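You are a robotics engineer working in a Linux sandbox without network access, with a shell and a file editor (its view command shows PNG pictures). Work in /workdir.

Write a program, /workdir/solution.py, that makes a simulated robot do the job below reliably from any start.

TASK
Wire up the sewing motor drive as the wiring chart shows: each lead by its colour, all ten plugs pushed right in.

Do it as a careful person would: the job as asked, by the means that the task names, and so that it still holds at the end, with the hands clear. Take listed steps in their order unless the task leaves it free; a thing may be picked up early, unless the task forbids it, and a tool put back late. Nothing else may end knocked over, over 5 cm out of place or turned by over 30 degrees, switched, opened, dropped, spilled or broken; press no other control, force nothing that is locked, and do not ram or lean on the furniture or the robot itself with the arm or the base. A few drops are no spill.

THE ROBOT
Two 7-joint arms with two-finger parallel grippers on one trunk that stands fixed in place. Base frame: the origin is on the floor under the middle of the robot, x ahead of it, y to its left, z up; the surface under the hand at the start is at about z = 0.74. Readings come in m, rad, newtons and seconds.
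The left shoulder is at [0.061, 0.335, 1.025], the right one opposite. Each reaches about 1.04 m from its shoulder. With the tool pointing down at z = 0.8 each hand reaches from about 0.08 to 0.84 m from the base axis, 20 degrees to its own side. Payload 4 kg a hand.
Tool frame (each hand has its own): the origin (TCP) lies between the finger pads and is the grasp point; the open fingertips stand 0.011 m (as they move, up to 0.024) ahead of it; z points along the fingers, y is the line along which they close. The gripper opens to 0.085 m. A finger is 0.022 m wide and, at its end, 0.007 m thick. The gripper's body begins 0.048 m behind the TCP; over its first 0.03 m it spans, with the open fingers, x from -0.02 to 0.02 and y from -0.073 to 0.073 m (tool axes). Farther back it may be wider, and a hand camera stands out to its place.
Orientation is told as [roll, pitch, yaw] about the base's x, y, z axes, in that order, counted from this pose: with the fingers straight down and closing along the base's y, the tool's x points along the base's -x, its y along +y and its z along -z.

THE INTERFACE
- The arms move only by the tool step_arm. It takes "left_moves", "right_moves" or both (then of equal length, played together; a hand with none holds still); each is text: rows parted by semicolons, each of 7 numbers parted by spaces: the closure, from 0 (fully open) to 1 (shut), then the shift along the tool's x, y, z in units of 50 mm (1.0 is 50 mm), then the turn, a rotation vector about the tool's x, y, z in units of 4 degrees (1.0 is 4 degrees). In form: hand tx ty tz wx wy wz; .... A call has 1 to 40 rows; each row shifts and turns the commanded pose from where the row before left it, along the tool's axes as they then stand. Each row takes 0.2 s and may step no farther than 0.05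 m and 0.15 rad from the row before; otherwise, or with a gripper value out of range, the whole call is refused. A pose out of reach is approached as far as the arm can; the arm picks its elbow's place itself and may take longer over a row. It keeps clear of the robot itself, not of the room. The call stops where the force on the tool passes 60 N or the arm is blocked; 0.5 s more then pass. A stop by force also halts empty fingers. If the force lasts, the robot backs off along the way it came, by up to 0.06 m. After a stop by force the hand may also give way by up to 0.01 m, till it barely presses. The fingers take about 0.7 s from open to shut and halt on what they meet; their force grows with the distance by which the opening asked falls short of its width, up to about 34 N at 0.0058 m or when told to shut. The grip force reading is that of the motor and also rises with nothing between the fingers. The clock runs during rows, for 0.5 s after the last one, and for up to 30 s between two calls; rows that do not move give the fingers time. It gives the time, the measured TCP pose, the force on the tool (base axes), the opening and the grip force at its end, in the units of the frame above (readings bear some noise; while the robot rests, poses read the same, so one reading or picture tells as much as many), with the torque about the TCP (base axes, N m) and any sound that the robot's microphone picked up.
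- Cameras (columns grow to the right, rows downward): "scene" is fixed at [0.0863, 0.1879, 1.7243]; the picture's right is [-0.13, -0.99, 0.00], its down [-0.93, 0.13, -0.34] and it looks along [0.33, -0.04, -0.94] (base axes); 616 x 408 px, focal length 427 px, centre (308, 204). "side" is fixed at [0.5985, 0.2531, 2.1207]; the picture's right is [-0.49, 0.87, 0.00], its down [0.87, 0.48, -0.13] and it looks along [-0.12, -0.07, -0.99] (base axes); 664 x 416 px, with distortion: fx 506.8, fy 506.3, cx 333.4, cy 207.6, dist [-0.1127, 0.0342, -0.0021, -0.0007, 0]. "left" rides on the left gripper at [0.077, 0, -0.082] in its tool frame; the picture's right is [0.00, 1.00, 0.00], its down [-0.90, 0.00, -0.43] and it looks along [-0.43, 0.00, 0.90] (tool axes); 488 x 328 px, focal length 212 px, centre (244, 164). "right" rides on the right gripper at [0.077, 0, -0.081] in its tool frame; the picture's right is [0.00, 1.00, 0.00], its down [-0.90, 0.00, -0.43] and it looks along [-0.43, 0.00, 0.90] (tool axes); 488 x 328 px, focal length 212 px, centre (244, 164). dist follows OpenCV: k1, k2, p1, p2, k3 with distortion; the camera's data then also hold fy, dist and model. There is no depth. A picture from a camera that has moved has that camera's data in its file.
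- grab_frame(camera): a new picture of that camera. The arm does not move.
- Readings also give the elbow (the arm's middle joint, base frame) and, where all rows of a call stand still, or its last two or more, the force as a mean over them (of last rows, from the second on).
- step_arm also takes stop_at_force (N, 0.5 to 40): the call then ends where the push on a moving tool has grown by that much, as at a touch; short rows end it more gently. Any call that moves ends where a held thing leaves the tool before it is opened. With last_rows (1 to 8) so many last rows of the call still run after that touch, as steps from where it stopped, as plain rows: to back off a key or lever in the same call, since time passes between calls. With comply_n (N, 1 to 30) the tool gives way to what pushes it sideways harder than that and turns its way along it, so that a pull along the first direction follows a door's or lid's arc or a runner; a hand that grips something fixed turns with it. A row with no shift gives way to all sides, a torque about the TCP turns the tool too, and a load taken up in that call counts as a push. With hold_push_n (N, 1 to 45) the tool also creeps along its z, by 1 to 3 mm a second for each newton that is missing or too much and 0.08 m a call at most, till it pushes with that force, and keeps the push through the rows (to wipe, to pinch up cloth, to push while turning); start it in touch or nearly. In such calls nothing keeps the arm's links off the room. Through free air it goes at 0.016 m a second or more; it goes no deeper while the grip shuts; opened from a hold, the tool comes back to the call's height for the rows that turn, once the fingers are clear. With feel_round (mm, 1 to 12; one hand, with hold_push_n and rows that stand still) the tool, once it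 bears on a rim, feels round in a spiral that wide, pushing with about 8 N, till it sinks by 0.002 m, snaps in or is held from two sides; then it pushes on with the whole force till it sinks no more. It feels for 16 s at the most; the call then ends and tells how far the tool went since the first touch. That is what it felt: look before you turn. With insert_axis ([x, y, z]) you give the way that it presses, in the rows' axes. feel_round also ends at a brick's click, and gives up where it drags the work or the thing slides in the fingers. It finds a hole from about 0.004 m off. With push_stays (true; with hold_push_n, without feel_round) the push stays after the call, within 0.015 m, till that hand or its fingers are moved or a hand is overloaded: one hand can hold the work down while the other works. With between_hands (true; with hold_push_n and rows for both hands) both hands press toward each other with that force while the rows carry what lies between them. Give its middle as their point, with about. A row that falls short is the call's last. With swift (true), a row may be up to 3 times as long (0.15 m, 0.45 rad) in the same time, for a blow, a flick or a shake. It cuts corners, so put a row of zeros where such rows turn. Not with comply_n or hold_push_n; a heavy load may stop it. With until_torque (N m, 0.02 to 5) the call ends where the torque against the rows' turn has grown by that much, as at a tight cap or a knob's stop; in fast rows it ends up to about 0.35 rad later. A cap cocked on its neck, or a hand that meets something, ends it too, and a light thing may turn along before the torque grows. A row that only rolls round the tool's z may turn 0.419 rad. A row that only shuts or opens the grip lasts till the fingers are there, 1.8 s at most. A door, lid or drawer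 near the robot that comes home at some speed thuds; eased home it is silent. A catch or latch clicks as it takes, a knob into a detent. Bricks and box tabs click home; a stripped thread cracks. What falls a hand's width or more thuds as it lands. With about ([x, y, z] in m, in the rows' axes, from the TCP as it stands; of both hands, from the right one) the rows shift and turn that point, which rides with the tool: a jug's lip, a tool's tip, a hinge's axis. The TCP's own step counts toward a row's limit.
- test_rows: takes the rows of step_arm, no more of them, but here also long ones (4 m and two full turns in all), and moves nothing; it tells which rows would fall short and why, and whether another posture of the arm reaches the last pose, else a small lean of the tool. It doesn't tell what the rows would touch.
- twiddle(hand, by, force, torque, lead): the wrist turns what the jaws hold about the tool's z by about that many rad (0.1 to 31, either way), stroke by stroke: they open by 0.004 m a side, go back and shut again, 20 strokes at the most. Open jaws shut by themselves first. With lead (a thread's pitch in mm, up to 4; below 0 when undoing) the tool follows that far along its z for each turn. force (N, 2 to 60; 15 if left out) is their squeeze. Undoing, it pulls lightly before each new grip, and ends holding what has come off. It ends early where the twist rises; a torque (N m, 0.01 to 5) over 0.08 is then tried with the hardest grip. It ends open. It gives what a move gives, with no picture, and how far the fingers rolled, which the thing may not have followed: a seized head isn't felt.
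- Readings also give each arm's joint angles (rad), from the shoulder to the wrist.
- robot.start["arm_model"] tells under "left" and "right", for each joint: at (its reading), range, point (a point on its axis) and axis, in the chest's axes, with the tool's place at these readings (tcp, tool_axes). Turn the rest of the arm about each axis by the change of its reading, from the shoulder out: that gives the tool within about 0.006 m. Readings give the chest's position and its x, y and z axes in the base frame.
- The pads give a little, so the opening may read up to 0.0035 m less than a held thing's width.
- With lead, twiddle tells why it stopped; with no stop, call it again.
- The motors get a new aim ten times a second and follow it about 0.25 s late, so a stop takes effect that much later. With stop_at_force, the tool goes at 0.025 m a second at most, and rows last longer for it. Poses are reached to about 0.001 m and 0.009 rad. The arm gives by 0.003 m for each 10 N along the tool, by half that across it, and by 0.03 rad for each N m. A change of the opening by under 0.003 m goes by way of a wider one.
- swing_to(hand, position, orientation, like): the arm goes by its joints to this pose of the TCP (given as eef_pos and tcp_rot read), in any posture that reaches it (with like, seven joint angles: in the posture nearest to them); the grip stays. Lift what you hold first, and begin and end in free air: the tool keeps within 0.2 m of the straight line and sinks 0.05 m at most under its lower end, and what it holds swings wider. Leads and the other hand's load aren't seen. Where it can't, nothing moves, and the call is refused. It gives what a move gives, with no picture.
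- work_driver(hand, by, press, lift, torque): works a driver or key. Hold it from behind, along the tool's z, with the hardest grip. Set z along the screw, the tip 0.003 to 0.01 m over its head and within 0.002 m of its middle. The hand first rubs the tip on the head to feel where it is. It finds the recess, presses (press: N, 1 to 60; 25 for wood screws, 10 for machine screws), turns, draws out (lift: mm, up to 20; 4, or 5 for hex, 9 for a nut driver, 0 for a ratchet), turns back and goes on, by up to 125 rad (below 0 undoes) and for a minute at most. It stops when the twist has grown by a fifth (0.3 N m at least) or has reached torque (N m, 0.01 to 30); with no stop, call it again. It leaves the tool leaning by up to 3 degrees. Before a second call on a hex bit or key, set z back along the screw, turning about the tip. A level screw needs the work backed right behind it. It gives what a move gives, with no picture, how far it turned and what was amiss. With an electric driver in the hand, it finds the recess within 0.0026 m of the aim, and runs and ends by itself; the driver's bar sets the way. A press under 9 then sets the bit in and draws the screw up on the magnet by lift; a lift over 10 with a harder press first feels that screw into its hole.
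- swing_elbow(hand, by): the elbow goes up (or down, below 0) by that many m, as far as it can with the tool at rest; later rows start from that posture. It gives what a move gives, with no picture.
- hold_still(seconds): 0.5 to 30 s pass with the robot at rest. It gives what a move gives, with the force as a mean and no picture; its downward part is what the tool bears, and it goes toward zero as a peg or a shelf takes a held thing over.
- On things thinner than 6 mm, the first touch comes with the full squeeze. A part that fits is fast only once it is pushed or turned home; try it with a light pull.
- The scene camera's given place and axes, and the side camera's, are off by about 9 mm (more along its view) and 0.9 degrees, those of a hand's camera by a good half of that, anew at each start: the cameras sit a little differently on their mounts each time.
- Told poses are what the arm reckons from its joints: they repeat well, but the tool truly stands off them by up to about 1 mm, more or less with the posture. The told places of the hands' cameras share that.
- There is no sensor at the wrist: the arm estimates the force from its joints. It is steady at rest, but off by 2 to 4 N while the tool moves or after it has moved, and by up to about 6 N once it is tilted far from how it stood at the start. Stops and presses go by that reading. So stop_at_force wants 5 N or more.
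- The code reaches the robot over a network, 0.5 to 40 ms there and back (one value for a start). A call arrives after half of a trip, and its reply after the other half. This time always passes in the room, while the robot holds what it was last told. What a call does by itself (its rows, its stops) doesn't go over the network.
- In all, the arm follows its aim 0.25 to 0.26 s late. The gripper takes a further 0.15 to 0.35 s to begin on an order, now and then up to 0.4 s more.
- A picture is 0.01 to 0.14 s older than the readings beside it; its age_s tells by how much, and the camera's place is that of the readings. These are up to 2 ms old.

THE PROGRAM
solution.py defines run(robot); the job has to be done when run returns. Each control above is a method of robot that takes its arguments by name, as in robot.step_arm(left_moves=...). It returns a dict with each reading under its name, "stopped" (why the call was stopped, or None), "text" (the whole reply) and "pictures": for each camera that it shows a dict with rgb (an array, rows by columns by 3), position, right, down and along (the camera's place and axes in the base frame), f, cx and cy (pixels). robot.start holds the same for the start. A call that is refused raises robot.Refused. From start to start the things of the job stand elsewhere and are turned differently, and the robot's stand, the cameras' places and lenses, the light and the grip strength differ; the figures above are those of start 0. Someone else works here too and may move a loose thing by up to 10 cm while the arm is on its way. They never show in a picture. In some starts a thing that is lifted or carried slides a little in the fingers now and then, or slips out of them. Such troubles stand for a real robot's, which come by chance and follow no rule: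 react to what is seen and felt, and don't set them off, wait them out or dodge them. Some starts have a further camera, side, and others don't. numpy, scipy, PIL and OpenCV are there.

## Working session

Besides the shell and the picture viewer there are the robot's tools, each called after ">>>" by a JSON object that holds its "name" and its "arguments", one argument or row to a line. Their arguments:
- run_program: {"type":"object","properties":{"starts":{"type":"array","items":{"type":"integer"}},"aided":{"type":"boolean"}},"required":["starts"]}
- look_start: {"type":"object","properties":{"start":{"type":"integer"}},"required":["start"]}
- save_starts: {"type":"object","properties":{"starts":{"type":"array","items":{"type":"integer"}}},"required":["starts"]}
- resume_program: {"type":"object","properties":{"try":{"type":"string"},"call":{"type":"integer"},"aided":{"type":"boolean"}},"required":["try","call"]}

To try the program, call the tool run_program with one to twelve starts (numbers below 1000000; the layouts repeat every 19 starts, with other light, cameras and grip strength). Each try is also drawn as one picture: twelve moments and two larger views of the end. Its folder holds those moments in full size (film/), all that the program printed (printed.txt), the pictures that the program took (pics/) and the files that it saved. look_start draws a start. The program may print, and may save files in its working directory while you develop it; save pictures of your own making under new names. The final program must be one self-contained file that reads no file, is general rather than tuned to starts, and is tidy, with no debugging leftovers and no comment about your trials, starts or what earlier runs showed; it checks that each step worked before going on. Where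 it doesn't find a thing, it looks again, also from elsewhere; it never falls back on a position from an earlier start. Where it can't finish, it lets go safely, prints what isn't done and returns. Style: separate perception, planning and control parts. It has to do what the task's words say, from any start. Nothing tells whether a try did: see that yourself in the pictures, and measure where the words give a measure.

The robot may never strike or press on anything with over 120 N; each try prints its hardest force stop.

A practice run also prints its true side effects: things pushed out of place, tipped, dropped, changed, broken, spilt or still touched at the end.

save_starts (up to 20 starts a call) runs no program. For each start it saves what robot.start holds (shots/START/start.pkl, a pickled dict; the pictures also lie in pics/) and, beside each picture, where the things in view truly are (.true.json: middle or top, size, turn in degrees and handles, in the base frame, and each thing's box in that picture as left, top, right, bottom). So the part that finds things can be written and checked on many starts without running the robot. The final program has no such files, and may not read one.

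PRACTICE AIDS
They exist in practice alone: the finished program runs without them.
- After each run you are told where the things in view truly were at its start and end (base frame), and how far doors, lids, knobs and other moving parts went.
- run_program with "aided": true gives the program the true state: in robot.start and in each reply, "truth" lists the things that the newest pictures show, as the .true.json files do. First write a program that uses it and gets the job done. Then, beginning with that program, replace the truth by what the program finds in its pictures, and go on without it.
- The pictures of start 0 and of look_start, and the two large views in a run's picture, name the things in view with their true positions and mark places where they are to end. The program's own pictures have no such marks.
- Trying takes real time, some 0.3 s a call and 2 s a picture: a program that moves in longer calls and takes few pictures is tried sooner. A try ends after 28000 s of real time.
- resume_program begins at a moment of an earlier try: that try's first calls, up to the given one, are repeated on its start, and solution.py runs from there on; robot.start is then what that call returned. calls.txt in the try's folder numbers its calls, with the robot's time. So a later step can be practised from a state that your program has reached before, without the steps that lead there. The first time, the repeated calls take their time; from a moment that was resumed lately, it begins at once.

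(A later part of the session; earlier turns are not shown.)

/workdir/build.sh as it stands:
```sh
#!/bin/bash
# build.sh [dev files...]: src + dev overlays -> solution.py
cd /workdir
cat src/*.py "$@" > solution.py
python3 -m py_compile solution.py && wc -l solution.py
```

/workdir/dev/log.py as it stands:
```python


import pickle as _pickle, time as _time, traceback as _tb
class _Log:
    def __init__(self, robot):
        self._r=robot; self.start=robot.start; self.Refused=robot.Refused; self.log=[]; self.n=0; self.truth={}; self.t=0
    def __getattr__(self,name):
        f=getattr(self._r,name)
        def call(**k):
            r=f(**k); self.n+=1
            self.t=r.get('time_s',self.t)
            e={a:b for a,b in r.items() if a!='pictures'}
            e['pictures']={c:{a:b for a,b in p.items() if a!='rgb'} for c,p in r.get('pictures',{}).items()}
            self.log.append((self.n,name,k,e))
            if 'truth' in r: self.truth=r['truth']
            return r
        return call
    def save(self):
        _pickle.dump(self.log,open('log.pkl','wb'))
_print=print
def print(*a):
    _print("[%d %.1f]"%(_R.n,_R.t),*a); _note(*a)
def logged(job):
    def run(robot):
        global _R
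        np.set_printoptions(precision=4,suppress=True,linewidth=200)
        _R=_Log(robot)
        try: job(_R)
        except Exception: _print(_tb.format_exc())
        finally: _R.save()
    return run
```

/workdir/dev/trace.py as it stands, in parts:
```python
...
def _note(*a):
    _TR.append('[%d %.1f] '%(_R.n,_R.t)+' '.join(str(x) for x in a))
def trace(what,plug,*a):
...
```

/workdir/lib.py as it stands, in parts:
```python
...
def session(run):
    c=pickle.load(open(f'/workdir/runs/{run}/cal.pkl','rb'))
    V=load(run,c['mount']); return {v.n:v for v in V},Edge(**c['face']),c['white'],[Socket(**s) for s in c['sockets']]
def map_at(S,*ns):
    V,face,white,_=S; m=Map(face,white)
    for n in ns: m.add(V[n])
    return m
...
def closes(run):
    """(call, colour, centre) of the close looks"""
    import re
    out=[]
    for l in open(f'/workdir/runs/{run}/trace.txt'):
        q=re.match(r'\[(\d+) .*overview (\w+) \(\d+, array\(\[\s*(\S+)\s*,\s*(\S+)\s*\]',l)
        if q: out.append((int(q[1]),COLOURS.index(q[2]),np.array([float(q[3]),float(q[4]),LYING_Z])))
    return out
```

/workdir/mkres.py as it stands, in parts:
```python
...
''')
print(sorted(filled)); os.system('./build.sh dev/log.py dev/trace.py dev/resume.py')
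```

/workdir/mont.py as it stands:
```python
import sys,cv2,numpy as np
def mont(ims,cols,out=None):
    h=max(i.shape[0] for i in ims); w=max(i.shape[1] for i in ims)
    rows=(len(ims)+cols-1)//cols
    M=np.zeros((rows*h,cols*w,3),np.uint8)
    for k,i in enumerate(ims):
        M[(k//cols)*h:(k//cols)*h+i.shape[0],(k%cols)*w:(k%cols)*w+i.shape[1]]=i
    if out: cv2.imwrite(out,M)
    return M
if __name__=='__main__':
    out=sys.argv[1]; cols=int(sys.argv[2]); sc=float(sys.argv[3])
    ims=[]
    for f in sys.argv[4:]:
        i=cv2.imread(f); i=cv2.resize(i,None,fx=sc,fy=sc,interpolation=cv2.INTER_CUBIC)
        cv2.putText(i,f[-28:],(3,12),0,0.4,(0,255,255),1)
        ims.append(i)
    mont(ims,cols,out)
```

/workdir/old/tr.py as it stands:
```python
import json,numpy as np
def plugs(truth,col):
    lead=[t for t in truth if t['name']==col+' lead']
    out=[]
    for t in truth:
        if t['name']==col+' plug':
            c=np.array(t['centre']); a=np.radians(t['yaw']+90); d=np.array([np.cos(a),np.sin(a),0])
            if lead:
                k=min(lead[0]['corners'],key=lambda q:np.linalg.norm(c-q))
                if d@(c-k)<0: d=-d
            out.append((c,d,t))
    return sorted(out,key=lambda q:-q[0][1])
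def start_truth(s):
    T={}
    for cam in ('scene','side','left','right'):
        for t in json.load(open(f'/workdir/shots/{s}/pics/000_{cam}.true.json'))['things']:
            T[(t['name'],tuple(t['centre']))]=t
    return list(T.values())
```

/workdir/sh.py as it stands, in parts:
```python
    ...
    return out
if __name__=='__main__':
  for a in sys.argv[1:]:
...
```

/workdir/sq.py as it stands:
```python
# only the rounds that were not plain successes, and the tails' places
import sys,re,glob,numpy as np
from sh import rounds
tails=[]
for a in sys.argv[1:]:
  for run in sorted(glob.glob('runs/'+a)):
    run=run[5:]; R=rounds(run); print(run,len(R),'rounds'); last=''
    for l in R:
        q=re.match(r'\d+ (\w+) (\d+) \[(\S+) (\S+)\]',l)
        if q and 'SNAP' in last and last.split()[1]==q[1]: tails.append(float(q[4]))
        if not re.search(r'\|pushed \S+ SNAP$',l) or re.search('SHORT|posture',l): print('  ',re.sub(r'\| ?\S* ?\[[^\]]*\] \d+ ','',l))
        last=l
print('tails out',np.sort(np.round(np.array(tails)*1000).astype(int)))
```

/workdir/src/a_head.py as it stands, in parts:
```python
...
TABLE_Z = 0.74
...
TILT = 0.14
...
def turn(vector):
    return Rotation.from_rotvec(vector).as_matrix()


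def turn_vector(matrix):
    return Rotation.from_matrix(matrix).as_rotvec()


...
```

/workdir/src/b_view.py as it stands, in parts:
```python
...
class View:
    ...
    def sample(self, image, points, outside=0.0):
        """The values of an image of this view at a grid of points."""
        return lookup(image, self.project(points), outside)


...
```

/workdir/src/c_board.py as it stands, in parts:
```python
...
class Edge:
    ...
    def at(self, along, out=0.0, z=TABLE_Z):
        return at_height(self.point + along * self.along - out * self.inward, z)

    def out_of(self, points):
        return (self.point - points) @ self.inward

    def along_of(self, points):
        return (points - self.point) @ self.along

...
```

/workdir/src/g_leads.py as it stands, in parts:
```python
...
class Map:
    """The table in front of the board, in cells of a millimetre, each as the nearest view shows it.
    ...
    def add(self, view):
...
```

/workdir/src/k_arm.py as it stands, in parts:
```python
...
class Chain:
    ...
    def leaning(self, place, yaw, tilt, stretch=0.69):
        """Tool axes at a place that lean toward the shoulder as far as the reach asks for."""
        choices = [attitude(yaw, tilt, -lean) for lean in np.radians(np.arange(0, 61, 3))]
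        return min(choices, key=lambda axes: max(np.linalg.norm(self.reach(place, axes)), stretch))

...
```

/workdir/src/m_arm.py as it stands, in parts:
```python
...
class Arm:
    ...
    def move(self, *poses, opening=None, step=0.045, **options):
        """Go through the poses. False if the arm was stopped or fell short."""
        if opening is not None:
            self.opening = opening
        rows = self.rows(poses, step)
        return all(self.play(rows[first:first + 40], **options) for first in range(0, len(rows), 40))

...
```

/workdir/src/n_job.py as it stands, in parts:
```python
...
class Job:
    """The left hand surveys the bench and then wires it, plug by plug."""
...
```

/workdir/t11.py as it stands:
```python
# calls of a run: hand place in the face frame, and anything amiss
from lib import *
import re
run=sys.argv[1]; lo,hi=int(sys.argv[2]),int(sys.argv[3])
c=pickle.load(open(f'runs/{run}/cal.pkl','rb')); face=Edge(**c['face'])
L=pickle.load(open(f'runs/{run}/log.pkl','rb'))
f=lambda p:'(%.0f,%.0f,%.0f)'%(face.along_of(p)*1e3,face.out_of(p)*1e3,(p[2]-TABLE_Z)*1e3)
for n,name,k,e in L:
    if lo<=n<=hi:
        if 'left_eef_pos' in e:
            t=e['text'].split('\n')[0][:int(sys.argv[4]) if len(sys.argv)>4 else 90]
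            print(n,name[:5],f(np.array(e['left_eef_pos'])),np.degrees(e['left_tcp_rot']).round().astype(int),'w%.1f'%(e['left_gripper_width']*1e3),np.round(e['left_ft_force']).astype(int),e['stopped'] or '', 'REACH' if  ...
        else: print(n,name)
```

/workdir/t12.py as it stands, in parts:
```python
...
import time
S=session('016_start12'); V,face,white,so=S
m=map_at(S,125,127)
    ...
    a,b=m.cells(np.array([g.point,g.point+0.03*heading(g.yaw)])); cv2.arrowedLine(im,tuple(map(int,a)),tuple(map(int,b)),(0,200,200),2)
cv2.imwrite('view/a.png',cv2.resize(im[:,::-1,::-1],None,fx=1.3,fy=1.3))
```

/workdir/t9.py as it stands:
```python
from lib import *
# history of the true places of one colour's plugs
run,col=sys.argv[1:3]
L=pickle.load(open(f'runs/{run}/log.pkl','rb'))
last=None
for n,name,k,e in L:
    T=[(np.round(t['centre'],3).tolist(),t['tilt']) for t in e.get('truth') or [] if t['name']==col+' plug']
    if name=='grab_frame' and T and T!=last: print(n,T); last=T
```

>>> {"name": "run_program", "arguments": {
  "starts": [8,17,9,4,0,1],
  "aided": true
}}

```text
start 8: the program ran to its end; ended at 854 s after 421 calls; force stops 0; side effects: sd red lead b is still touched; picture: runs/019_start8/film.png
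truly, at the start (base frame, m): black lead middle [0.465, -0.058, 0.742]; black plug middle [0.451, 0.129, 0.746], turned -171.0 degrees; black plug middle [0.478, -0.244, 0.746], turned -169.0 degrees; yellow lead middle [0.412, -0.008, 0.742]; yellow plug middle [0.403, 0.178, 0.746], turned -173.0 degrees; yellow plug middle [0.421, -0.195, 0.746], turned -171.0 degrees; blue lead middle [0.518, 0.103, 0.742]; blue plug middle [0.514, 0.29, 0.746], turned -174.0 degrees; blue plug middle [0.523, -0.084, 0.746], turned -172.0 degrees; red lead middle [0.348, 0.155, 0.742]; red plug middle [0.376, 0.339, 0.746], turned 177.0 degrees; red plug middle [0.32, -0.03, 0.746], turned 177.0 degrees; green lead middle [0.447, 0.091, 0.742]; green plug middle [0.454, 0.28, 0.746], turned -177.0 degrees; green plug middle [0.44, -0.097, 0.746], turned -176.0 degrees; case lid middle [0.55, -0.405, 0.776], turned -180.0 degrees
truly, at the end (base frame, m): black lead middle [0.449, 0.221, 0.761]; black plug middle [0.541, 0.14, 0.783], turned -83.0 degrees; black plug middle [0.542, 0.293, 0.782], turned 103.0 degrees; yellow lead middle [0.453, 0.01, 0.763]; yellow plug middle [0.542, -0.087, 0.782], turned -97.0 degrees; yellow plug middle [0.541, 0.1, 0.781], turned 77.0 degrees; blue lead middle [0.449, 0.137, 0.758]; blue plug middle [0.542, 0.213, 0.782], turned 99.0 degrees; blue plug middle [0.542, 0.06, 0.782], turned 89.0 degrees; red lead middle [0.424, -0.102, 0.756]; red plug middle [0.465, -0.25, 0.747], turned -140.0 degrees; red plug middle [0.517, -0.019, 0.827], turned 18.0 degrees; green lead middle [0.454, -0.11, 0.759]; green plug middle [0.544, -0.207, 0.782], turned -95.0 degrees; green plug middle [0.544, -0.02, 0.782], turned 85.0 degrees; red button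 tube middle [0.332, -0.55, 0.762], turned -90.0 degrees
[421 854.3] filled 8
Traceback (most recent call last):
  File "solution.py", line 1283, in run
    try: job(_R)
         ~~~^^^^
  File "solution.py", line 1321, in _job
    try: _J.work(); _J.withdraw(); _J.overview()
         ~~~~~~~^^
  File "solution.py", line 1231, in work
    self.wire_loose_plugs()
    ~~~~~~~~~~~~~~~~~~~~~^^
  File "solution.py", line 1209, in wire_loose_plugs
    self.attend(table, plug, socket)
    ~~~~~~~~~~~^^^^^^^^^^^^^^^^^^^^^
  File "solution.py", line 1188, in attend
    self.wire(plug, grip, socket)
    ~~~~~~~~~^^^^^^^^^^^^^^^^^^^^
  File "solution.py", line 1164, in wire
    self.hoist(socket)
    ~~~~~~~~~~^^^^^^^^
  File "solution.py", line 1355, in _xh
    raise Trouble('done')
<run_path>.Trouble: done

start 17: the program ran to its end; ended at 965 s after 492 calls; force stops 0; side effects: sd red lead a is still touched; picture: runs/019_start17/film.png
truly, at the start (base frame, m): black lead middle [0.44, -0.038, 0.744]; black plug middle [0.471, 0.146, 0.749], turned 46.0 degrees; black plug middle [0.413, -0.223, 0.746], turned 177.0 degrees; yellow lead middle [0.345, 0.01, 0.742]; yellow plug middle [0.334, 0.196, 0.746], turned -172.0 degrees; yellow plug middle [0.356, -0.176, 0.746], turned -169.0 degrees; blue lead middle [0.463, 0.16, 0.742]; blue plug middle [0.459, 0.347, 0.746], turned -173.0 degrees; blue plug middle [0.464, -0.027, 0.746], turned -176.0 degrees; red lead middle [0.307, 0.088, 0.742]; red plug middle [0.31, 0.275, 0.746], turned -175.0 degrees; red plug middle [0.304, -0.098, 0.746], turned -175.0 degrees; green lead middle [0.399, 0.206, 0.742]; green plug middle [0.414, 0.395, 0.746], turned -180.0 degrees; green plug middle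 [0.384, 0.018, 0.746], turned -178.0 degrees; case lid middle [0.5, -0.355, 0.776], turned -180.0 degrees
truly, at the end (base frame, m): black lead middle [0.401, 0.271, 0.758]; black plug middle [0.492, 0.19, 0.782], turned -96.0 degrees; black plug middle [0.492, 0.343, 0.782], turned 92.0 degrees; yellow lead middle [0.402, 0.058, 0.765]; yellow plug middle [0.492, -0.037, 0.782], turned -90.0 degrees; yellow plug middle [0.492, 0.15, 0.782], turned -76.0 degrees; blue lead middle [0.399, 0.188, 0.759]; blue plug middle [0.492, 0.11, 0.782], turned -91.0 degrees; blue plug middle [0.492, 0.263, 0.782], turned -58.0 degrees; red lead middle [0.344, -0.048, 0.761]; red plug middle [0.461, 0.03, 0.821], turned -141.0 degrees; red plug middle [0.337, -0.209, 0.747], turned 22.0 degrees; green lead middle [0.403, -0.062, 0.763]; green plug middle [0.494, -0.157, 0.782], turned -91.0 degrees; green plug middle [0.494, 0.03, 0.782], turned 87.0 degrees; red button tube middle [0.282, -0.5, 0.762], turned -90.0 degrees
[492 965.1] filled 8
Traceback (most recent call last):
  File "solution.py", line 1283, in run
    try: job(_R)
         ~~~^^^^
  File "solution.py", line 1321, in _job
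    try: _J.work(); _J.withdraw(); _J.overview()
         ~~~~~~~^^
  File "solution.py", line 1231, in work
    self.wire_loose_plugs()
    ~~~~~~~~~~~~~~~~~~~~~^^
  File "solution.py", line 1209, in wire_loose_plugs
    self.attend(table, plug, socket)
    ~~~~~~~~~~~^^^^^^^^^^^^^^^^^^^^^
  File "solution.py", line 1188, in attend
    self.wire(plug, grip, socket)
    ~~~~~~~~~^^^^^^^^^^^^^^^^^^^^
  File "solution.py", line 1164, in wire
    self.hoist(socket)
    ~~~~~~~~~~^^^^^^^^
  File "solution.py", line 1355, in _xh
    raise Trouble('done')
<run_path>.Trouble: done

start 9: the program ran to its end; ended at 869 s after 436 calls; force stops 0; side effects: sd red lead b is still touched; picture: runs/019_start9/film.png
truly, at the start (base frame, m): black lead middle [0.525, -0.068, 0.742]; black plug middle [0.528, 0.119, 0.746], turned -176.0 degrees; black plug middle [0.52, -0.255, 0.746], turned -177.0 degrees; yellow lead middle [0.372, -0.032, 0.742]; yellow plug middle [0.321, 0.147, 0.746], turned -159.0 degrees; yellow plug middle [0.424, -0.212, 0.746], turned -157.0 degrees; blue lead middle [0.49, -0.001, 0.744]; blue plug middle [0.489, 0.183, 0.746], turned 3.0 degrees; blue plug middle [0.433, -0.17, 0.747], turned 128.0 degrees; red lead middle [0.382, 0.181, 0.742]; red plug middle [0.392, 0.368, 0.746], turned -177.0 degrees; red plug middle [0.373, -0.005, 0.746], turned -177.0 degrees; green lead middle [0.472, 0.068, 0.742]; green plug middle [0.46, 0.257, 0.746], turned -172.0 degrees; green plug middle [0.482, -0.12, 0.746], turned -11.0 degrees; brown darning wool middle [0.332, -0.4, 0.761], turned -90.0 degrees
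truly, at the end (base frame, m): black lead middle [0.45, 0.22, 0.759]; black plug middle [0.542, 0.14, 0.782], turned -97.0 degrees; black plug middle [0.542, 0.293, 0.782], turned 84.0 degrees; yellow lead middle [0.452, 0.006, 0.764]; yellow plug middle [0.542, -0.087, 0.781], turned -93.0 degrees; yellow plug middle [0.542, 0.1, 0.782], turned -85.0 degrees; blue lead middle [0.449, 0.142, 0.759]; blue plug middle [0.542, 0.06, 0.782], turned -87.0 degrees; blue plug middle [0.542, 0.213, 0.781], turned -75.0 degrees; red lead middle [0.405, -0.102, 0.758]; red plug middle [0.418, -0.26, 0.747], turned -150.0 degrees; red plug middle [0.513, -0.02, 0.824], turned -26.0 degrees; green lead middle [0.454, -0.111, 0.759]; green plug middle [0.544, -0.207, 0.782], turned -94.0 degrees; green plug middle [0.544, -0.02, 0.782], turned 84.0 degrees; red button tube middle [0.332, -0.55, 0.762], turned -90.0 degrees
[436 869.2] filled 8
Traceback (most recent call last):
  File "solution.py", line 1283, in run
    try: job(_R)
         ~~~^^^^
  File "solution.py", line 1321, in _job
    try: _J.work(); _J.withdraw(); _J.overview()
         ~~~~~~~^^
  File "solution.py", line 1231, in work
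    self.wire_loose_plugs()
    ~~~~~~~~~~~~~~~~~~~~~^^
  File "solution.py", line 1209, in wire_loose_plugs
    self.attend(table, plug, socket)
    ~~~~~~~~~~~^^^^^^^^^^^^^^^^^^^^^
  File "solution.py", line 1188, in attend
    self.wire(plug, grip, socket)
    ~~~~~~~~~^^^^^^^^^^^^^^^^^^^^
  File "solution.py", line 1164, in wire
    self.hoist(socket)
    ~~~~~~~~~~^^^^^^^^
  File "solution.py", line 1355, in _xh
    raise Trouble('done')
<run_path>.Trouble: done

start 4: the program ran to its end; ended at 503 s after 332 calls; force stops 0; side effects: sd green lead a on the floor; sd green lead b on the floor; picture: runs/019_start4/film.png
truly, at the start (base frame, m): black lead middle [0.558, -0.04, 0.742]; black plug middle [0.565, 0.147, 0.746], turned -178.0 degrees; black plug middle [0.548, -0.226, 0.746], turned -176.0 degrees; yellow lead middle [0.489, -0.081, 0.745]; yellow plug middle [0.62, 0.031, 0.747], turned 103.0 degrees; yellow plug middle [0.441, -0.251, 0.747], turned 1.0 degrees; blue lead middle [0.606, 0.02, 0.742]; blue plug middle [0.603, 0.207, 0.746], turned -174.0 degrees; blue plug middle [0.609, -0.167, 0.746], turned -172.0 degrees; red lead middle [0.551, 0.133, 0.743]; red plug middle [0.59, 0.312, 0.746], turned -23.0 degrees; red plug middle [0.592, -0.037, 0.747], turned -156.0 degrees; green lead middle [0.53, 0.048, 0.744]; green plug middle [0.51, 0.234, 0.746], turned 11.0 degrees; green plug middle [0.505, -0.137, 0.746], turned 165.0 degrees; brown darning wool middle [0.432, -0.4, 0.761], turned -90.0 degrees
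truly, at the end (base frame, m): black lead middle [0.549, 0.219, 0.76]; black plug middle [0.642, 0.293, 0.782], turned 96.0 degrees; black plug middle [0.642, 0.14, 0.782], turned 83.0 degrees; yellow lead middle [0.555, 0.008, 0.759]; yellow plug middle [0.642, -0.087, 0.782], turned 94.0 degrees; yellow plug middle [0.642, 0.1, 0.782], turned 91.0 degrees; blue lead middle [0.548, 0.137, 0.761]; blue plug middle [0.642, 0.213, 0.782], turned 93.0 degrees; blue plug middle [0.642, 0.06, 0.782], turned 89.0 degrees; red lead middle [0.553, -0.068, 0.76]; red plug middle [0.642, 0.02, 0.782], turned -100.0 degrees; red plug middle [0.642, -0.159, 0.782], turned -89.0 degrees; green lead middle [0.477, -0.149, 0.008]; green plug middle [0.342, -0.116, 0.007], turned -131.0 degrees; green plug middle [0.485, -0.034, 0.007], turned -140.0 degrees; red button tube middle [0.432, -0.55, 0.762], turned -90.0 degrees
[332 502.7] filled 8

start 0: the program ran to its end; ended at 840 s after 421 calls; force stops 0; side effects: sd yellow lead b is still touched; picture: runs/019_start0/film.png
truly, at the start (base frame, m): black lead middle [0.417, 0.062, 0.744]; black plug middle [0.402, 0.247, 0.746], turned -2.0 degrees; black plug middle [0.454, -0.121, 0.746], turned -166.0 degrees; yellow lead middle [0.338, 0.076, 0.742]; yellow plug middle [0.358, 0.261, 0.746], turned 178.0 degrees; yellow plug middle [0.317, -0.11, 0.746], turned 180.0 degrees; blue lead middle [0.442, 0.172, 0.742]; blue plug middle [0.429, 0.358, 0.746], turned -173.0 degrees; blue plug middle [0.444, -0.013, 0.746], turned -162.0 degrees; red lead middle [0.333, 0.253, 0.742]; red plug middle [0.378, 0.434, 0.746], turned 171.0 degrees; red plug middle [0.288, 0.072, 0.746], turned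 172.0 degrees; green lead middle [0.393, 0.171, 0.742]; green plug middle [0.391, 0.36, 0.746], turned -175.0 degrees; green plug middle [0.394, -0.018, 0.746], turned -172.0 degrees; case lid middle [0.5, -0.305, 0.776], turned -180.0 degrees
truly, at the end (base frame, m): black lead middle [0.4, 0.319, 0.759]; black plug middle [0.492, 0.24, 0.782], turned -91.0 degrees; black plug middle [0.492, 0.393, 0.782], turned -71.0 degrees; yellow lead middle [0.347, -0.002, 0.756]; yellow plug middle [0.334, -0.165, 0.747], turned -161.0 degrees; yellow plug middle [0.462, 0.082, 0.826], turned 20.0 degrees; blue lead middle [0.398, 0.238, 0.763]; blue plug middle [0.492, 0.16, 0.782], turned -92.0 degrees; blue plug middle [0.491, 0.313, 0.782], turned -89.0 degrees; red lead middle [0.402, 0.032, 0.761]; red plug middle [0.492, -0.059, 0.782], turned -91.0 degrees; red plug middle [0.492, 0.12, 0.782], turned -86.0 degrees; green lead middle [0.404, -0.011, 0.76]; green plug middle [0.494, -0.107, 0.782], turned -91.0 degrees; green plug middle [0.494, 0.08, 0.782], turned 29.0 degrees; grey darning wool middle [0.348, -0.488, 0.761], turned -90.0 degrees
[421 839.5] filled 8
Traceback (most recent call last):
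  File "solution.py", line 1283, in run
    try: job(_R)
         ~~~^^^^
  File "solution.py", line 1321, in _job
    try: _J.work(); _J.withdraw(); _J.overview()
         ~~~~~~~^^
  File "solution.py", line 1231, in work
    self.wire_loose_plugs()
    ~~~~~~~~~~~~~~~~~~~~~^^
  File "solution.py", line 1209, in wire_loose_plugs
    self.attend(table, plug, socket)
    ~~~~~~~~~~~^^^^^^^^^^^^^^^^^^^^^
  File "solution.py", line 1188, in attend
    self.wire(plug, grip, socket)
    ~~~~~~~~~^^^^^^^^^^^^^^^^^^^^
  File "solution.py", line 1164, in wire
    self.hoist(socket)
    ~~~~~~~~~~^^^^^^^^
  File "solution.py", line 1355, in _xh
    raise Trouble('done')
<run_path>.Trouble: done

start 1: the program ran to its end; ended at 846 s after 421 calls; force stops 0; side effects: sd red lead a is still touched; picture: runs/019_start1/film.png
truly, at the start (base frame, m): black lead middle [0.454, -0.047, 0.743]; black plug middle [0.457, 0.139, 0.747], turned 166.0 degrees; black plug middle [0.449, -0.234, 0.746], turned -4.0 degrees; yellow lead middle [0.395, -0.012, 0.742]; yellow plug middle [0.397, 0.174, 0.746], turned -176.0 degrees; yellow plug middle [0.392, -0.199, 0.746], turned -175.0 degrees; blue lead middle [0.491, 0.017, 0.742]; blue plug middle [0.496, 0.204, 0.746], turned -174.0 degrees; blue plug middle [0.486, -0.169, 0.746], turned -175.0 degrees; red lead middle [0.328, 0.009, 0.742]; red plug middle [0.337, 0.195, 0.746], turned -177.0 degrees; red plug middle [0.319, -0.178, 0.746], turned -177.0 degrees; green lead middle [0.477, 0.156, 0.742]; green plug middle [0.508, 0.342, 0.746], turned 178.0 degrees; green plug middle [0.424, -0.024, 0.746], turned 170.0 degrees
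truly, at the end (base frame, m): black lead middle [0.45, 0.216, 0.765]; black plug middle [0.542, 0.14, 0.782], turned 89.0 degrees; black plug middle [0.542, 0.293, 0.782], turned 89.0 degrees; yellow lead middle [0.455, 0.017, 0.761]; yellow plug middle [0.542, -0.087, 0.782], turned -91.0 degrees; yellow plug middle [0.542, 0.1, 0.782], turned 85.0 degrees; blue lead middle [0.45, 0.139, 0.758]; blue plug middle [0.542, 0.213, 0.782], turned -92.0 degrees; blue plug middle [0.542, 0.06, 0.782], turned 86.0 degrees; red lead middle [0.395, -0.102, 0.761]; red plug middle [0.51, -0.02, 0.821], turned 92.0 degrees; red plug middle [0.38, -0.267, 0.747], turned 15.0 degrees; green lead middle [0.454, -0.112, 0.76]; green plug middle [0.544, -0.207, 0.782], turned -114.0 degrees; green plug middle [0.544, -0.02, 0.782], turned 60.0 degrees; red button tube middle [0.332, -0.55, 0.762], turned -90.0 degrees
[421 845.9] filled 8
Traceback (most recent call last):
  File "solution.py", line 1283, in run
    try: job(_R)
         ~~~^^^^
  File "solution.py", line 1321, in _job
    try: _J.work(); _J.withdraw(); _J.overview()
         ~~~~~~~^^
  File "solution.py", line 1231, in work
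    self.wire_loose_plugs()
    ~~~~~~~~~~~~~~~~~~~~~^^
  File "solution.py", line 1209, in wire_loose_plugs
    self.attend(table, plug, socket)
    ~~~~~~~~~~~^^^^^^^^^^^^^^^^^^^^^
  File "solution.py", line 1188, in attend
    self.wire(plug, grip, socket)
    ~~~~~~~~~^^^^^^^^^^^^^^^^^^^^
  File "solution.py", line 1164, in wire
    self.hoist(socket)
    ~~~~~~~~~~^^^^^^^^
  File "solution.py", line 1355, in _xh
    raise Trouble('done')
<run_path>.Trouble: done
```

```bash
cd /workdir; cat > t13.py <<'E'
import glob,re,sys,numpy as np
from collections import defaultdict
D=defaultdict(list)
for f in sorted(glob.glob(f'runs/{sys.argv[1]}/trace.txt')):
    for l in open(f):
        q=re.search(r'exp (\w) (\d+) \[(.*)\]',l)
        if q: D[q[1],int(q[2])].append([int(x) for x in q[3].split(',')] if q[3] else None)
for k in sorted(D): print(k,' '.join('%d,%d'%(v[0],v[1]) if v and v[2]>0 else 'OFF' for v in D[k]))
E
python3 t13.py '019*'; python3 sq.py 019_start4 | head -8;  python3 sh.py 019_start4 | cut -c1-60|head -12; python3 t9.py 019_start4 green
```

```text
('A', 2) -259,203 -293,152 -293,153 -279,173 OFF
('A', 4) -256,185 -267,146 -249,167 -248,157 -255,185 -254,178 -254,179 -257,152 -257,171 -278,155
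('A', 6) -268,178 -262,165 -260,169 -235,189 -252,154
('A', 7) -223,168 -223,162 -224,170 -224,168 -223,164 -224,169 -233,155 -233,145 -224,160 -227,159
('C', 2) -289,174 -295,155 -295,156 -302,151 OFF
('C', 4) -289,175 -294,171 -292,159 -292,154 -292,146 -291,115 -292,168 -295,145 -295,167 -296,168
('C', 6) -293,156 -273,176 -293,169 -276,162 -269,198
('C', 7) -284,169 -285,173 -288,157 -287,146 -256,224 -285,129 -289,156 -289,138 -284,111 -275,108
('D', 2) -258,160 -260,151 -261,150 -260,153 -195,157
('D', 4) -255,131 -259,145 -260,144 -260,137 -256,127 -254,177 -264,135 -258,129 -262,146 -270,119
('D', 6) -257,190 -257,138 -253,159 -233,262 -263,134
('D', 7) -224,127 -227,131 -259,135 -257,139 -260,147 -245,146 -266,135 -262,111 -233,148 -219,124
('E', 2) -288,192 -292,171 -291,186 -293,172 -289,194
('E', 4) -288,195 -292,177 -289,185 -297,159 -296,168 -292,177 -290,186 -291,165 -292,184 -286,202
('E', 6) -283,172 -280,166 -279,182 -281,149 -292,159
('E', 7) -238,143 -245,171 -248,158 -247,173 -241,178 -239,168 -240,152 -230,90 -244,156 -239,137
019_start4 24 rounds
   47 yellow 8 [-0.204 0.17] -71 0.98 |z-0.5 c1.55 |cable l0 c0.56 0.180,-0.170,-68>0.200,-0.140,-91
   80 blue 2 [0.153 0.055] 83 0.98 |z-0.5 c- |plug l-14 c0.24 0.051,0.153,84>0.112,0.233,84
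   225 green 7 'unseen' |shift no grip
   229 green 7 'unseen' |shift no grip
   233 green 7 'unseen' |shift no grip
   237 green 7 'unseen' |shift no grip
   241 green 7 'unseen' |shift no grip
019_start4
  22 yellow 4 [-0.306 0.215] -92 0.97 |z-0.5 c0.00 | [-6.1 -
  47 yellow 8 [-0.204 0.17] -71 0.98 |z-0.5 c1.55 |cable l0 
  62 yellow 8 [-0.177 0.206] -96 0.98 |z-0.5 c0.00 | [-4.2 0
  80 blue 2 [0.153 0.055] 83 0.98 |z-0.5 c- |plug l-14 c0.24
  95 blue 2 [0.233 0.115] 85 0.96 |z-0.5 c0.00 | [-4.5 0.7 2
  120 blue 5 [-0.121 0.196] -93 0.97 |z-0.5 c0.00 | [-2.9 -0
  138 red 6 [0.262 0.068] 70 0.97 |z-0.5 c0.00 | [-5.1 -0.3 
  164 red 9 [-0.296 0.165] -80 0.94 |z-0.5 c0.00 | [-4.6 -0.
  182 black 1 [0.098 0.095] 86 0.96 |z-0.5 c0.00 | [-3.8 0.1
  207 black 3 [-0.038 0.192] -87 0.96 |z-0.5 c0.00 | [-4.8 0
  225 green 7 'unseen' |shift no grip
3 [([0.51, 0.234, 0.746], 90), ([0.505, -0.137, 0.746], 90)]
40 [([0.51, 0.234, 0.747], 90), ([0.505, -0.137, 0.747], 90)]
45 [([0.51, 0.234, 0.747], 90), ([0.505, -0.137, 0.746], 90)]
113 [([0.51, 0.234, 0.747], 90), ([0.506, -0.137, 0.747], 90)]
157 [([0.342, -0.116, 0.007], 90), ([0.485, -0.034, 0.007], 90)]
```

```bash
cd /workdir && cat > t14.py <<'E'
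from lib import *
import re,os
RUNS={0:'019_start0',1:'019_start1',2:'010_start2',3:'014_start3',4:'019_start4',5:'016_start5',6:'014_start6',7:'010_start7',8:'018_start8',9:'018_start9',10:'018_start10',11:'016_start11',12:'016_start12',13:'014_start13',14:'018_start14',15:'018_start15',16:'018_start16',17:'018_start17',18:'018_start18'}
def first_overview(run):
    n=int([re.match(r'\[(\d+)',l)[1] for l in open(f'runs/{run}/trace.txt') if 'overview' in l][0]); return n-2,n
def mosaic(m,vs):
    best=np.full(m.seen.shape,np.inf); im=np.zeros(m.seen.shape+(3,),np.float32)
    for v in vs:
        mm=Map(m.face,m.white); mm.add(v); near=mm.distance<best
        im[near]=v.sample(v.rgb/m.white*190,m.points)[near]; best[near]=mm.distance[near]
    return np.ascontiguousarray(np.clip(im,0,255).astype(np.uint8)[:,::-1,::-1])
if __name__=='__main__':
    ims=[]
    for k,run in RUNS.items():
        S=session(run); ns=first_overview(run); m=map_at(S,*ns); im=mosaic(m,[S[0][n] for n in ns])[5:255,60:740].copy()
        cv2.putText(im,str(k),(3,240),0,0.7,(255,0,255),2); ims.append(im)
    mont(ims[:10],2,'view/a.png'); mont(ims[10:],2,'view/b.png')
    print([t for t in S[0][ns[0]].truth if t['name']=='blue lead'])
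E
python3 t14.py
```

```text
[{'name': 'blue lead', 'centre': [0.486, 0.017, 0.744], 'corners': [[0.475, -0.146, 0.748], [0.475, -0.146, 0.748], [0.486, 0.182, 0.747], [0.486, 0.182, 0.747]], 'top_z': 0.749}]
```

View /workdir/view/a.png

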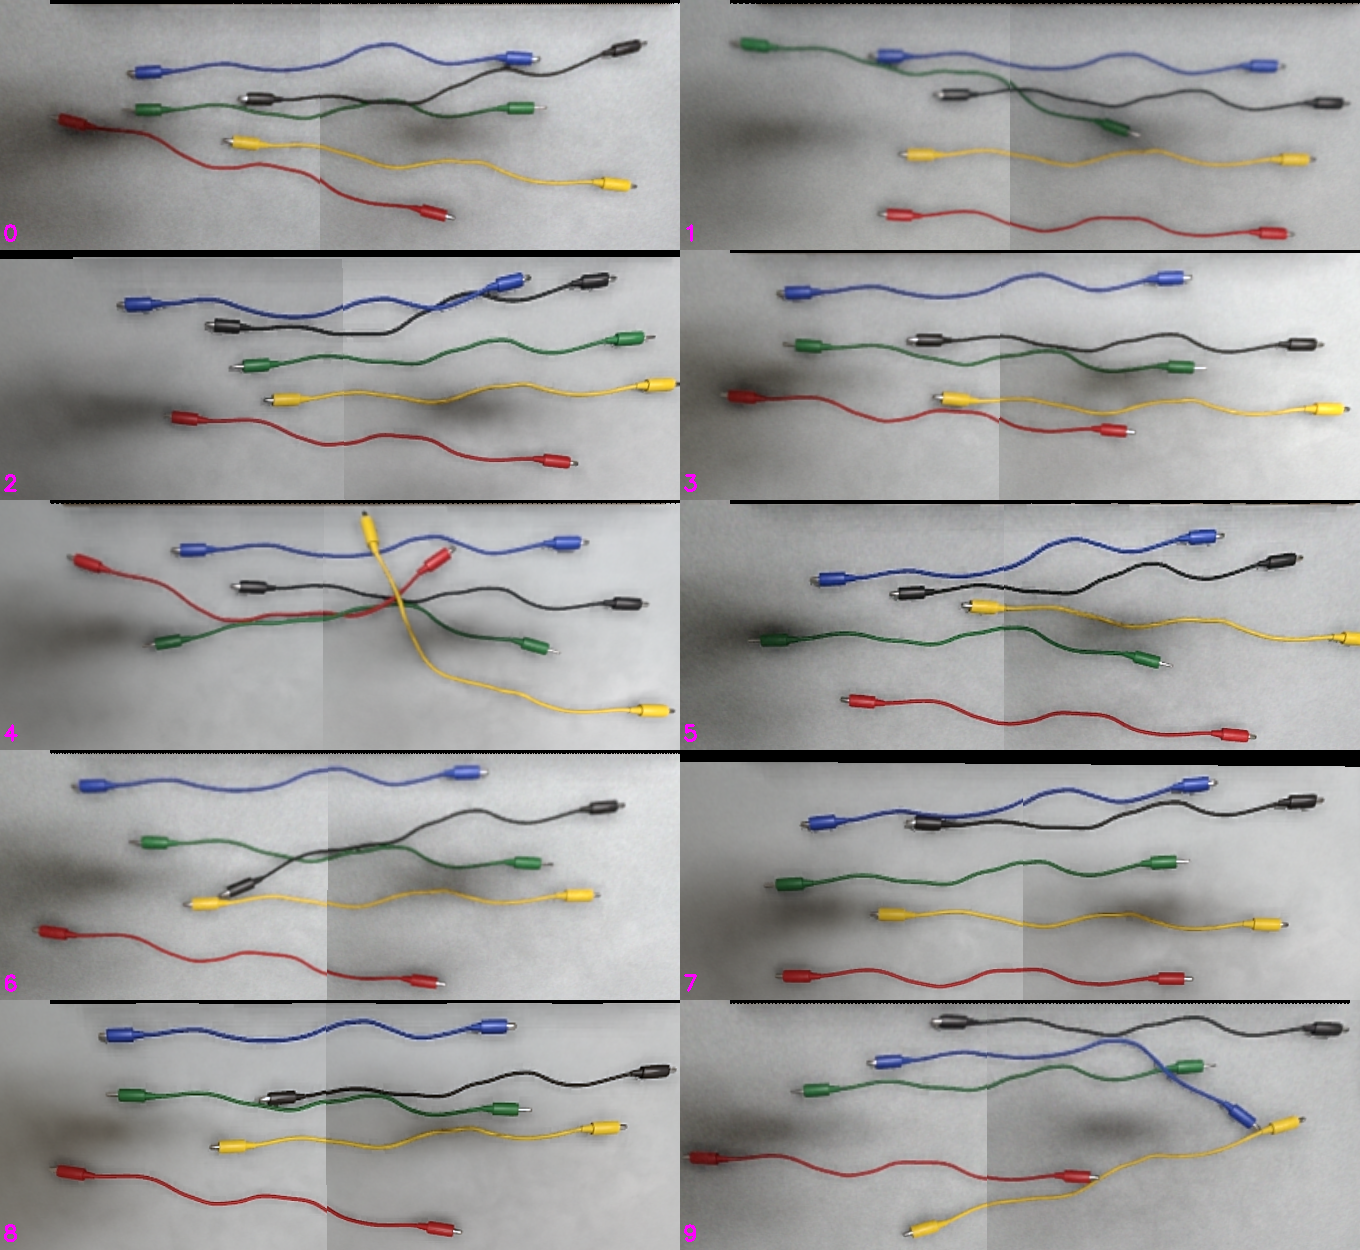

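View /workdir/view/b.png

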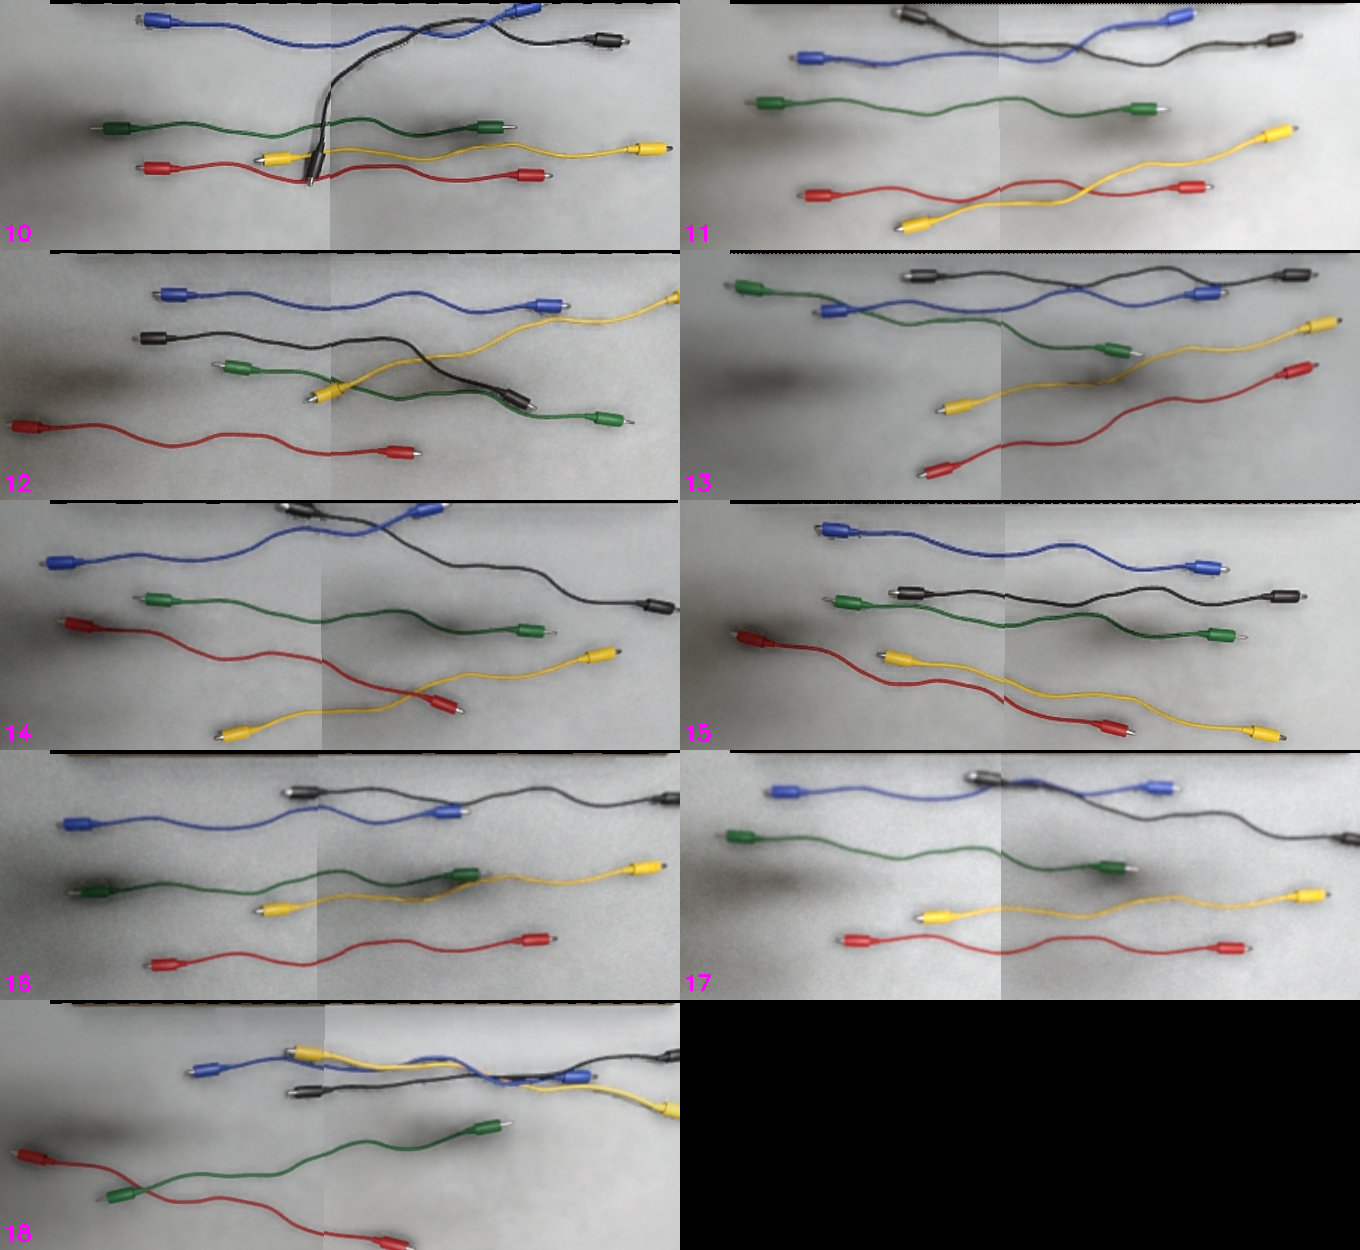

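```bash
cd /workdir && python3 t11.py 019_start4 140 160 | cut -c1-50; cat > dev/x.py <<'E'
def _xh(self,socket):
    arm,face=self.arm,self.face
    p0,a0=arm.place,arm.axes
    p1=face.at(np.clip(face.along_of(arm.place),-.1,.15),.14,TABLE_Z+.43); a1=arm.chain.leaning(p1,face.yaw+.8,TILT,0.65)
    P=[(p0+(p1-p0)*t,a0@turn(t*turn_vector(a0.T@a1))) for t in np.linspace(0,1,7)]
    for al in (0.05,-0.05):
        p=face.at(al,.15,TABLE_Z+.42); P.append((p,arm.chain.leaning(p,face.yaw+.8,TILT,0.65)))
    for pose in P:
        arm.move(pose,step=0.02); r=arm.robot.grab_frame(camera='scene')
        _note('exp',[(t['name'][0],round(face.along_of(t['centre'])*1e3),round(face.out_of(t['centre'])*1e3),round((t['centre'][2]-TABLE_Z)*1e3)) for t in r['truth'] if t['name'] in('red plug','green plug')])
    self.round=99; raise SystemError
Job.hoist=_xh
E
sed -i "s#os.system('./build.sh dev/log.py dev/trace.py dev/resume.py')#os.system('./build.sh dev/log.py dev/trace.py dev/resume.py '+os.environ.get('X',''))#" mkres.py; sed -i 's/_print(_tb.format_exc())/_print(_tb.format_exc()[-400:])/' dev/log.py; X=dev/x.py python3 mkres.py 019_start4 134 1
```

```text
140 grab_frame
141 step_ (252,68,70) [ 0 -8 71] w25.2 [ 0 -2  0] 
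142 step_ (251,68,50) [ 0 -8 71] w25.2 [ 0 -2  0] 
143 step_ (254,67,25) [ 0 -8 71] w25.2 [-2 -3  0] 
144 step_ (254,66,25) [ 0 -8 71] w12.8 [-1 -3  0] 
145 step_ (251,67,45) [ 0 -8 71] w12.8 [ 0 -2  0] 
146 step_ (223,90,106) [ 0 -8 71] w12.8 [-1 -2  0]
147 step_ (150,140,429) [ 0 -8 46] w12.8 [-1 -2 -1
148 step_ (-242,149,411) [-38  -6  51] w12.8 [ 2 -
149 step_ (-292,151,409) [-42  -6  51] w12.8 [ 1 -
150 step_ (-265,155,375) [-33  -7  50] w12.8 [ 1 -
151 step_ (-151,185,300) [-9 -8 58] w12.8 [ 0 -2  
152 step_ (-11,190,210) [ 0 -8 71] w12.8 [ 0 -3  1
153 step_ (39,169,84) [ 0 -8 72] w12.8 [ 0 -2  0] 
154 step_ (-31,100,82) [ 0 -8  0] w12.8 [ 0 -1 -1]
155 step_ (-30,37,59) [ 0 -8  0] w12.8 [-1 -2  0] 
156 step_ (-32,33,60) [ 0 -8  0] w12.8 [ 1 -3  0] 
157 grab_frame
158 step_ (-31,20,61) [ 0 -8  0] w12.8 [-2  0  4] 
159 step_ (-31,20,61) [ 0 -8  0] w25.7 [ 2 -1  1] 
160 step_ (-32,24,139) [ 0 -8  0] w25.7 [-1 -3  1]
1357 solution.py
[2, 4, 5, 8]
```

>>> {"name": "resume_program", "arguments": {
  "try": "019_start4",
  "call": 134,
  "aided": true
}}

```text
start 4: the program ran to its end; ended at 242 s after 30 calls; force stops 0; side effects: sd red lead a is still touched; picture: runs/020_start4/film.png
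truly, at the start (base frame, m): black lead middle [0.558, -0.04, 0.742]; black plug middle [0.565, 0.147, 0.746], turned -178.0 degrees; black plug middle [0.548, -0.226, 0.746], turned -176.0 degrees; yellow lead middle [0.489, -0.081, 0.745]; yellow plug middle [0.62, 0.031, 0.747], turned 103.0 degrees; yellow plug middle [0.441, -0.251, 0.747], turned 1.0 degrees; blue lead middle [0.606, 0.02, 0.742]; blue plug middle [0.603, 0.207, 0.746], turned -174.0 degrees; blue plug middle [0.609, -0.167, 0.746], turned -172.0 degrees; red lead middle [0.551, 0.133, 0.743]; red plug middle [0.59, 0.312, 0.746], turned -23.0 degrees; red plug middle [0.592, -0.037, 0.747], turned -156.0 degrees; green lead middle [0.53, 0.048, 0.744]; green plug middle [0.51, 0.234, 0.746], turned 11.0 degrees; green plug middle [0.505, -0.137, 0.746], turned 165.0 degrees; brown darning wool middle [0.432, -0.4, 0.761], turned -90.0 degrees
truly, at the end (base frame, m): black lead middle [0.556, -0.039, 0.742]; black plug middle [0.563, 0.148, 0.747], turned -170.0 degrees; black plug middle [0.548, -0.225, 0.747], turned -170.0 degrees; yellow lead middle [0.555, 0.009, 0.759]; yellow plug middle [0.642, -0.087, 0.782], turned 92.0 degrees; yellow plug middle [0.642, 0.1, 0.782], turned 91.0 degrees; blue lead middle [0.549, 0.138, 0.761]; blue plug middle [0.642, 0.213, 0.782], turned 97.0 degrees; blue plug middle [0.642, 0.06, 0.782], turned 90.0 degrees; red lead middle [0.464, -0.048, 0.995]; red plug middle [0.511, 0.003, 1.143], turned 136.0 degrees; red plug middle [0.435, -0.038, 0.811], turned 37.0 degrees; green lead middle [0.424, -0.027, 0.775]; green plug middle [0.45, 0.134, 0.748], turned 17.0 degrees; green plug middle [0.526, -0.129, 0.749], turned 159.0 degrees;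 red button tube middle [0.432, -0.55, 0.762], turned -90.0 degrees
s
    self.attend(table, plug, socket)
    ~~~~~~~~~~~^^^^^^^^^^^^^^^^^^^^^
  File "solution.py", line 1188, in attend
    self.wire(plug, grip, socket)
    ~~~~~~~~~^^^^^^^^^^^^^^^^^^^^
  File "solution.py", line 1164, in wire
    self.hoist(socket)
    ~~~~~~~~~~^^^^^^^^
  File "solution.py", line 1356, in _xh
    self.round=99; raise SystemError
                   ^^^^^^^^^^^^^^^^^
SystemError
```

```bash
cd /workdir && grep exp runs/020_start4/trace.txt | cut -c1-120; python3 - <<'E'
import glob,cv2
from mont import mont
F=sorted(glob.glob('runs/020_start4/pics/*_scene.png'))[-9:]
print(cv2.imread(F[0]).shape)
mont([cv2.resize(cv2.imread(f),(420,280),interpolation=cv2.INTER_AREA) for f in F[3:]],3,'view/a.png')
E
```

```text
[14 232.2] exp [('r', 230, 88, 86), ('r', -95, 80, 8), ('g', 183, 144, 7), ('g', -188, 148, 7)]
[16 233.3] exp [('r', 218, 95, 141), ('r', -95, 80, 8), ('g', 183, 144, 7), ('g', -188, 148, 7)]
[18 234.4] exp [('r', 205, 104, 195), ('r', -79, 95, 8), ('g', 185, 140, 7), ('g', -185, 142, 7)]
[20 235.6] exp [('r', 193, 112, 248), ('r', -57, 103, 9), ('g', 192, 141, 7), ('g', -172, 135, 7)]
[22 236.8] exp [('r', 180, 120, 303), ('r', -11, 134, 13), ('g', 214, 146, 9), ('g', -128, 124, 7)]
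[24 237.9] exp [('r', 168, 128, 357), ('r', 33, 149, 37), ('g', 218, 150, 15), ('g', -78, 143, 7)]
[26 239.0] exp [('r', 156, 135, 411), ('r', 59, 155, 82), ('g', 221, 151, 19), ('g', -34, 149, 9)]
[28 240.7] exp [('r', 53, 145, 400), ('r', -20, 167, 73), ('g', 168, 176, 15), ('g', -112, 138, 9)]
[30 242.4] exp [('r', -48, 143, 403), ('r', -89, 219, 71), ('g', 83, 204, 8), ('g', -180, 128, 9)]
(408, 616, 3)
```

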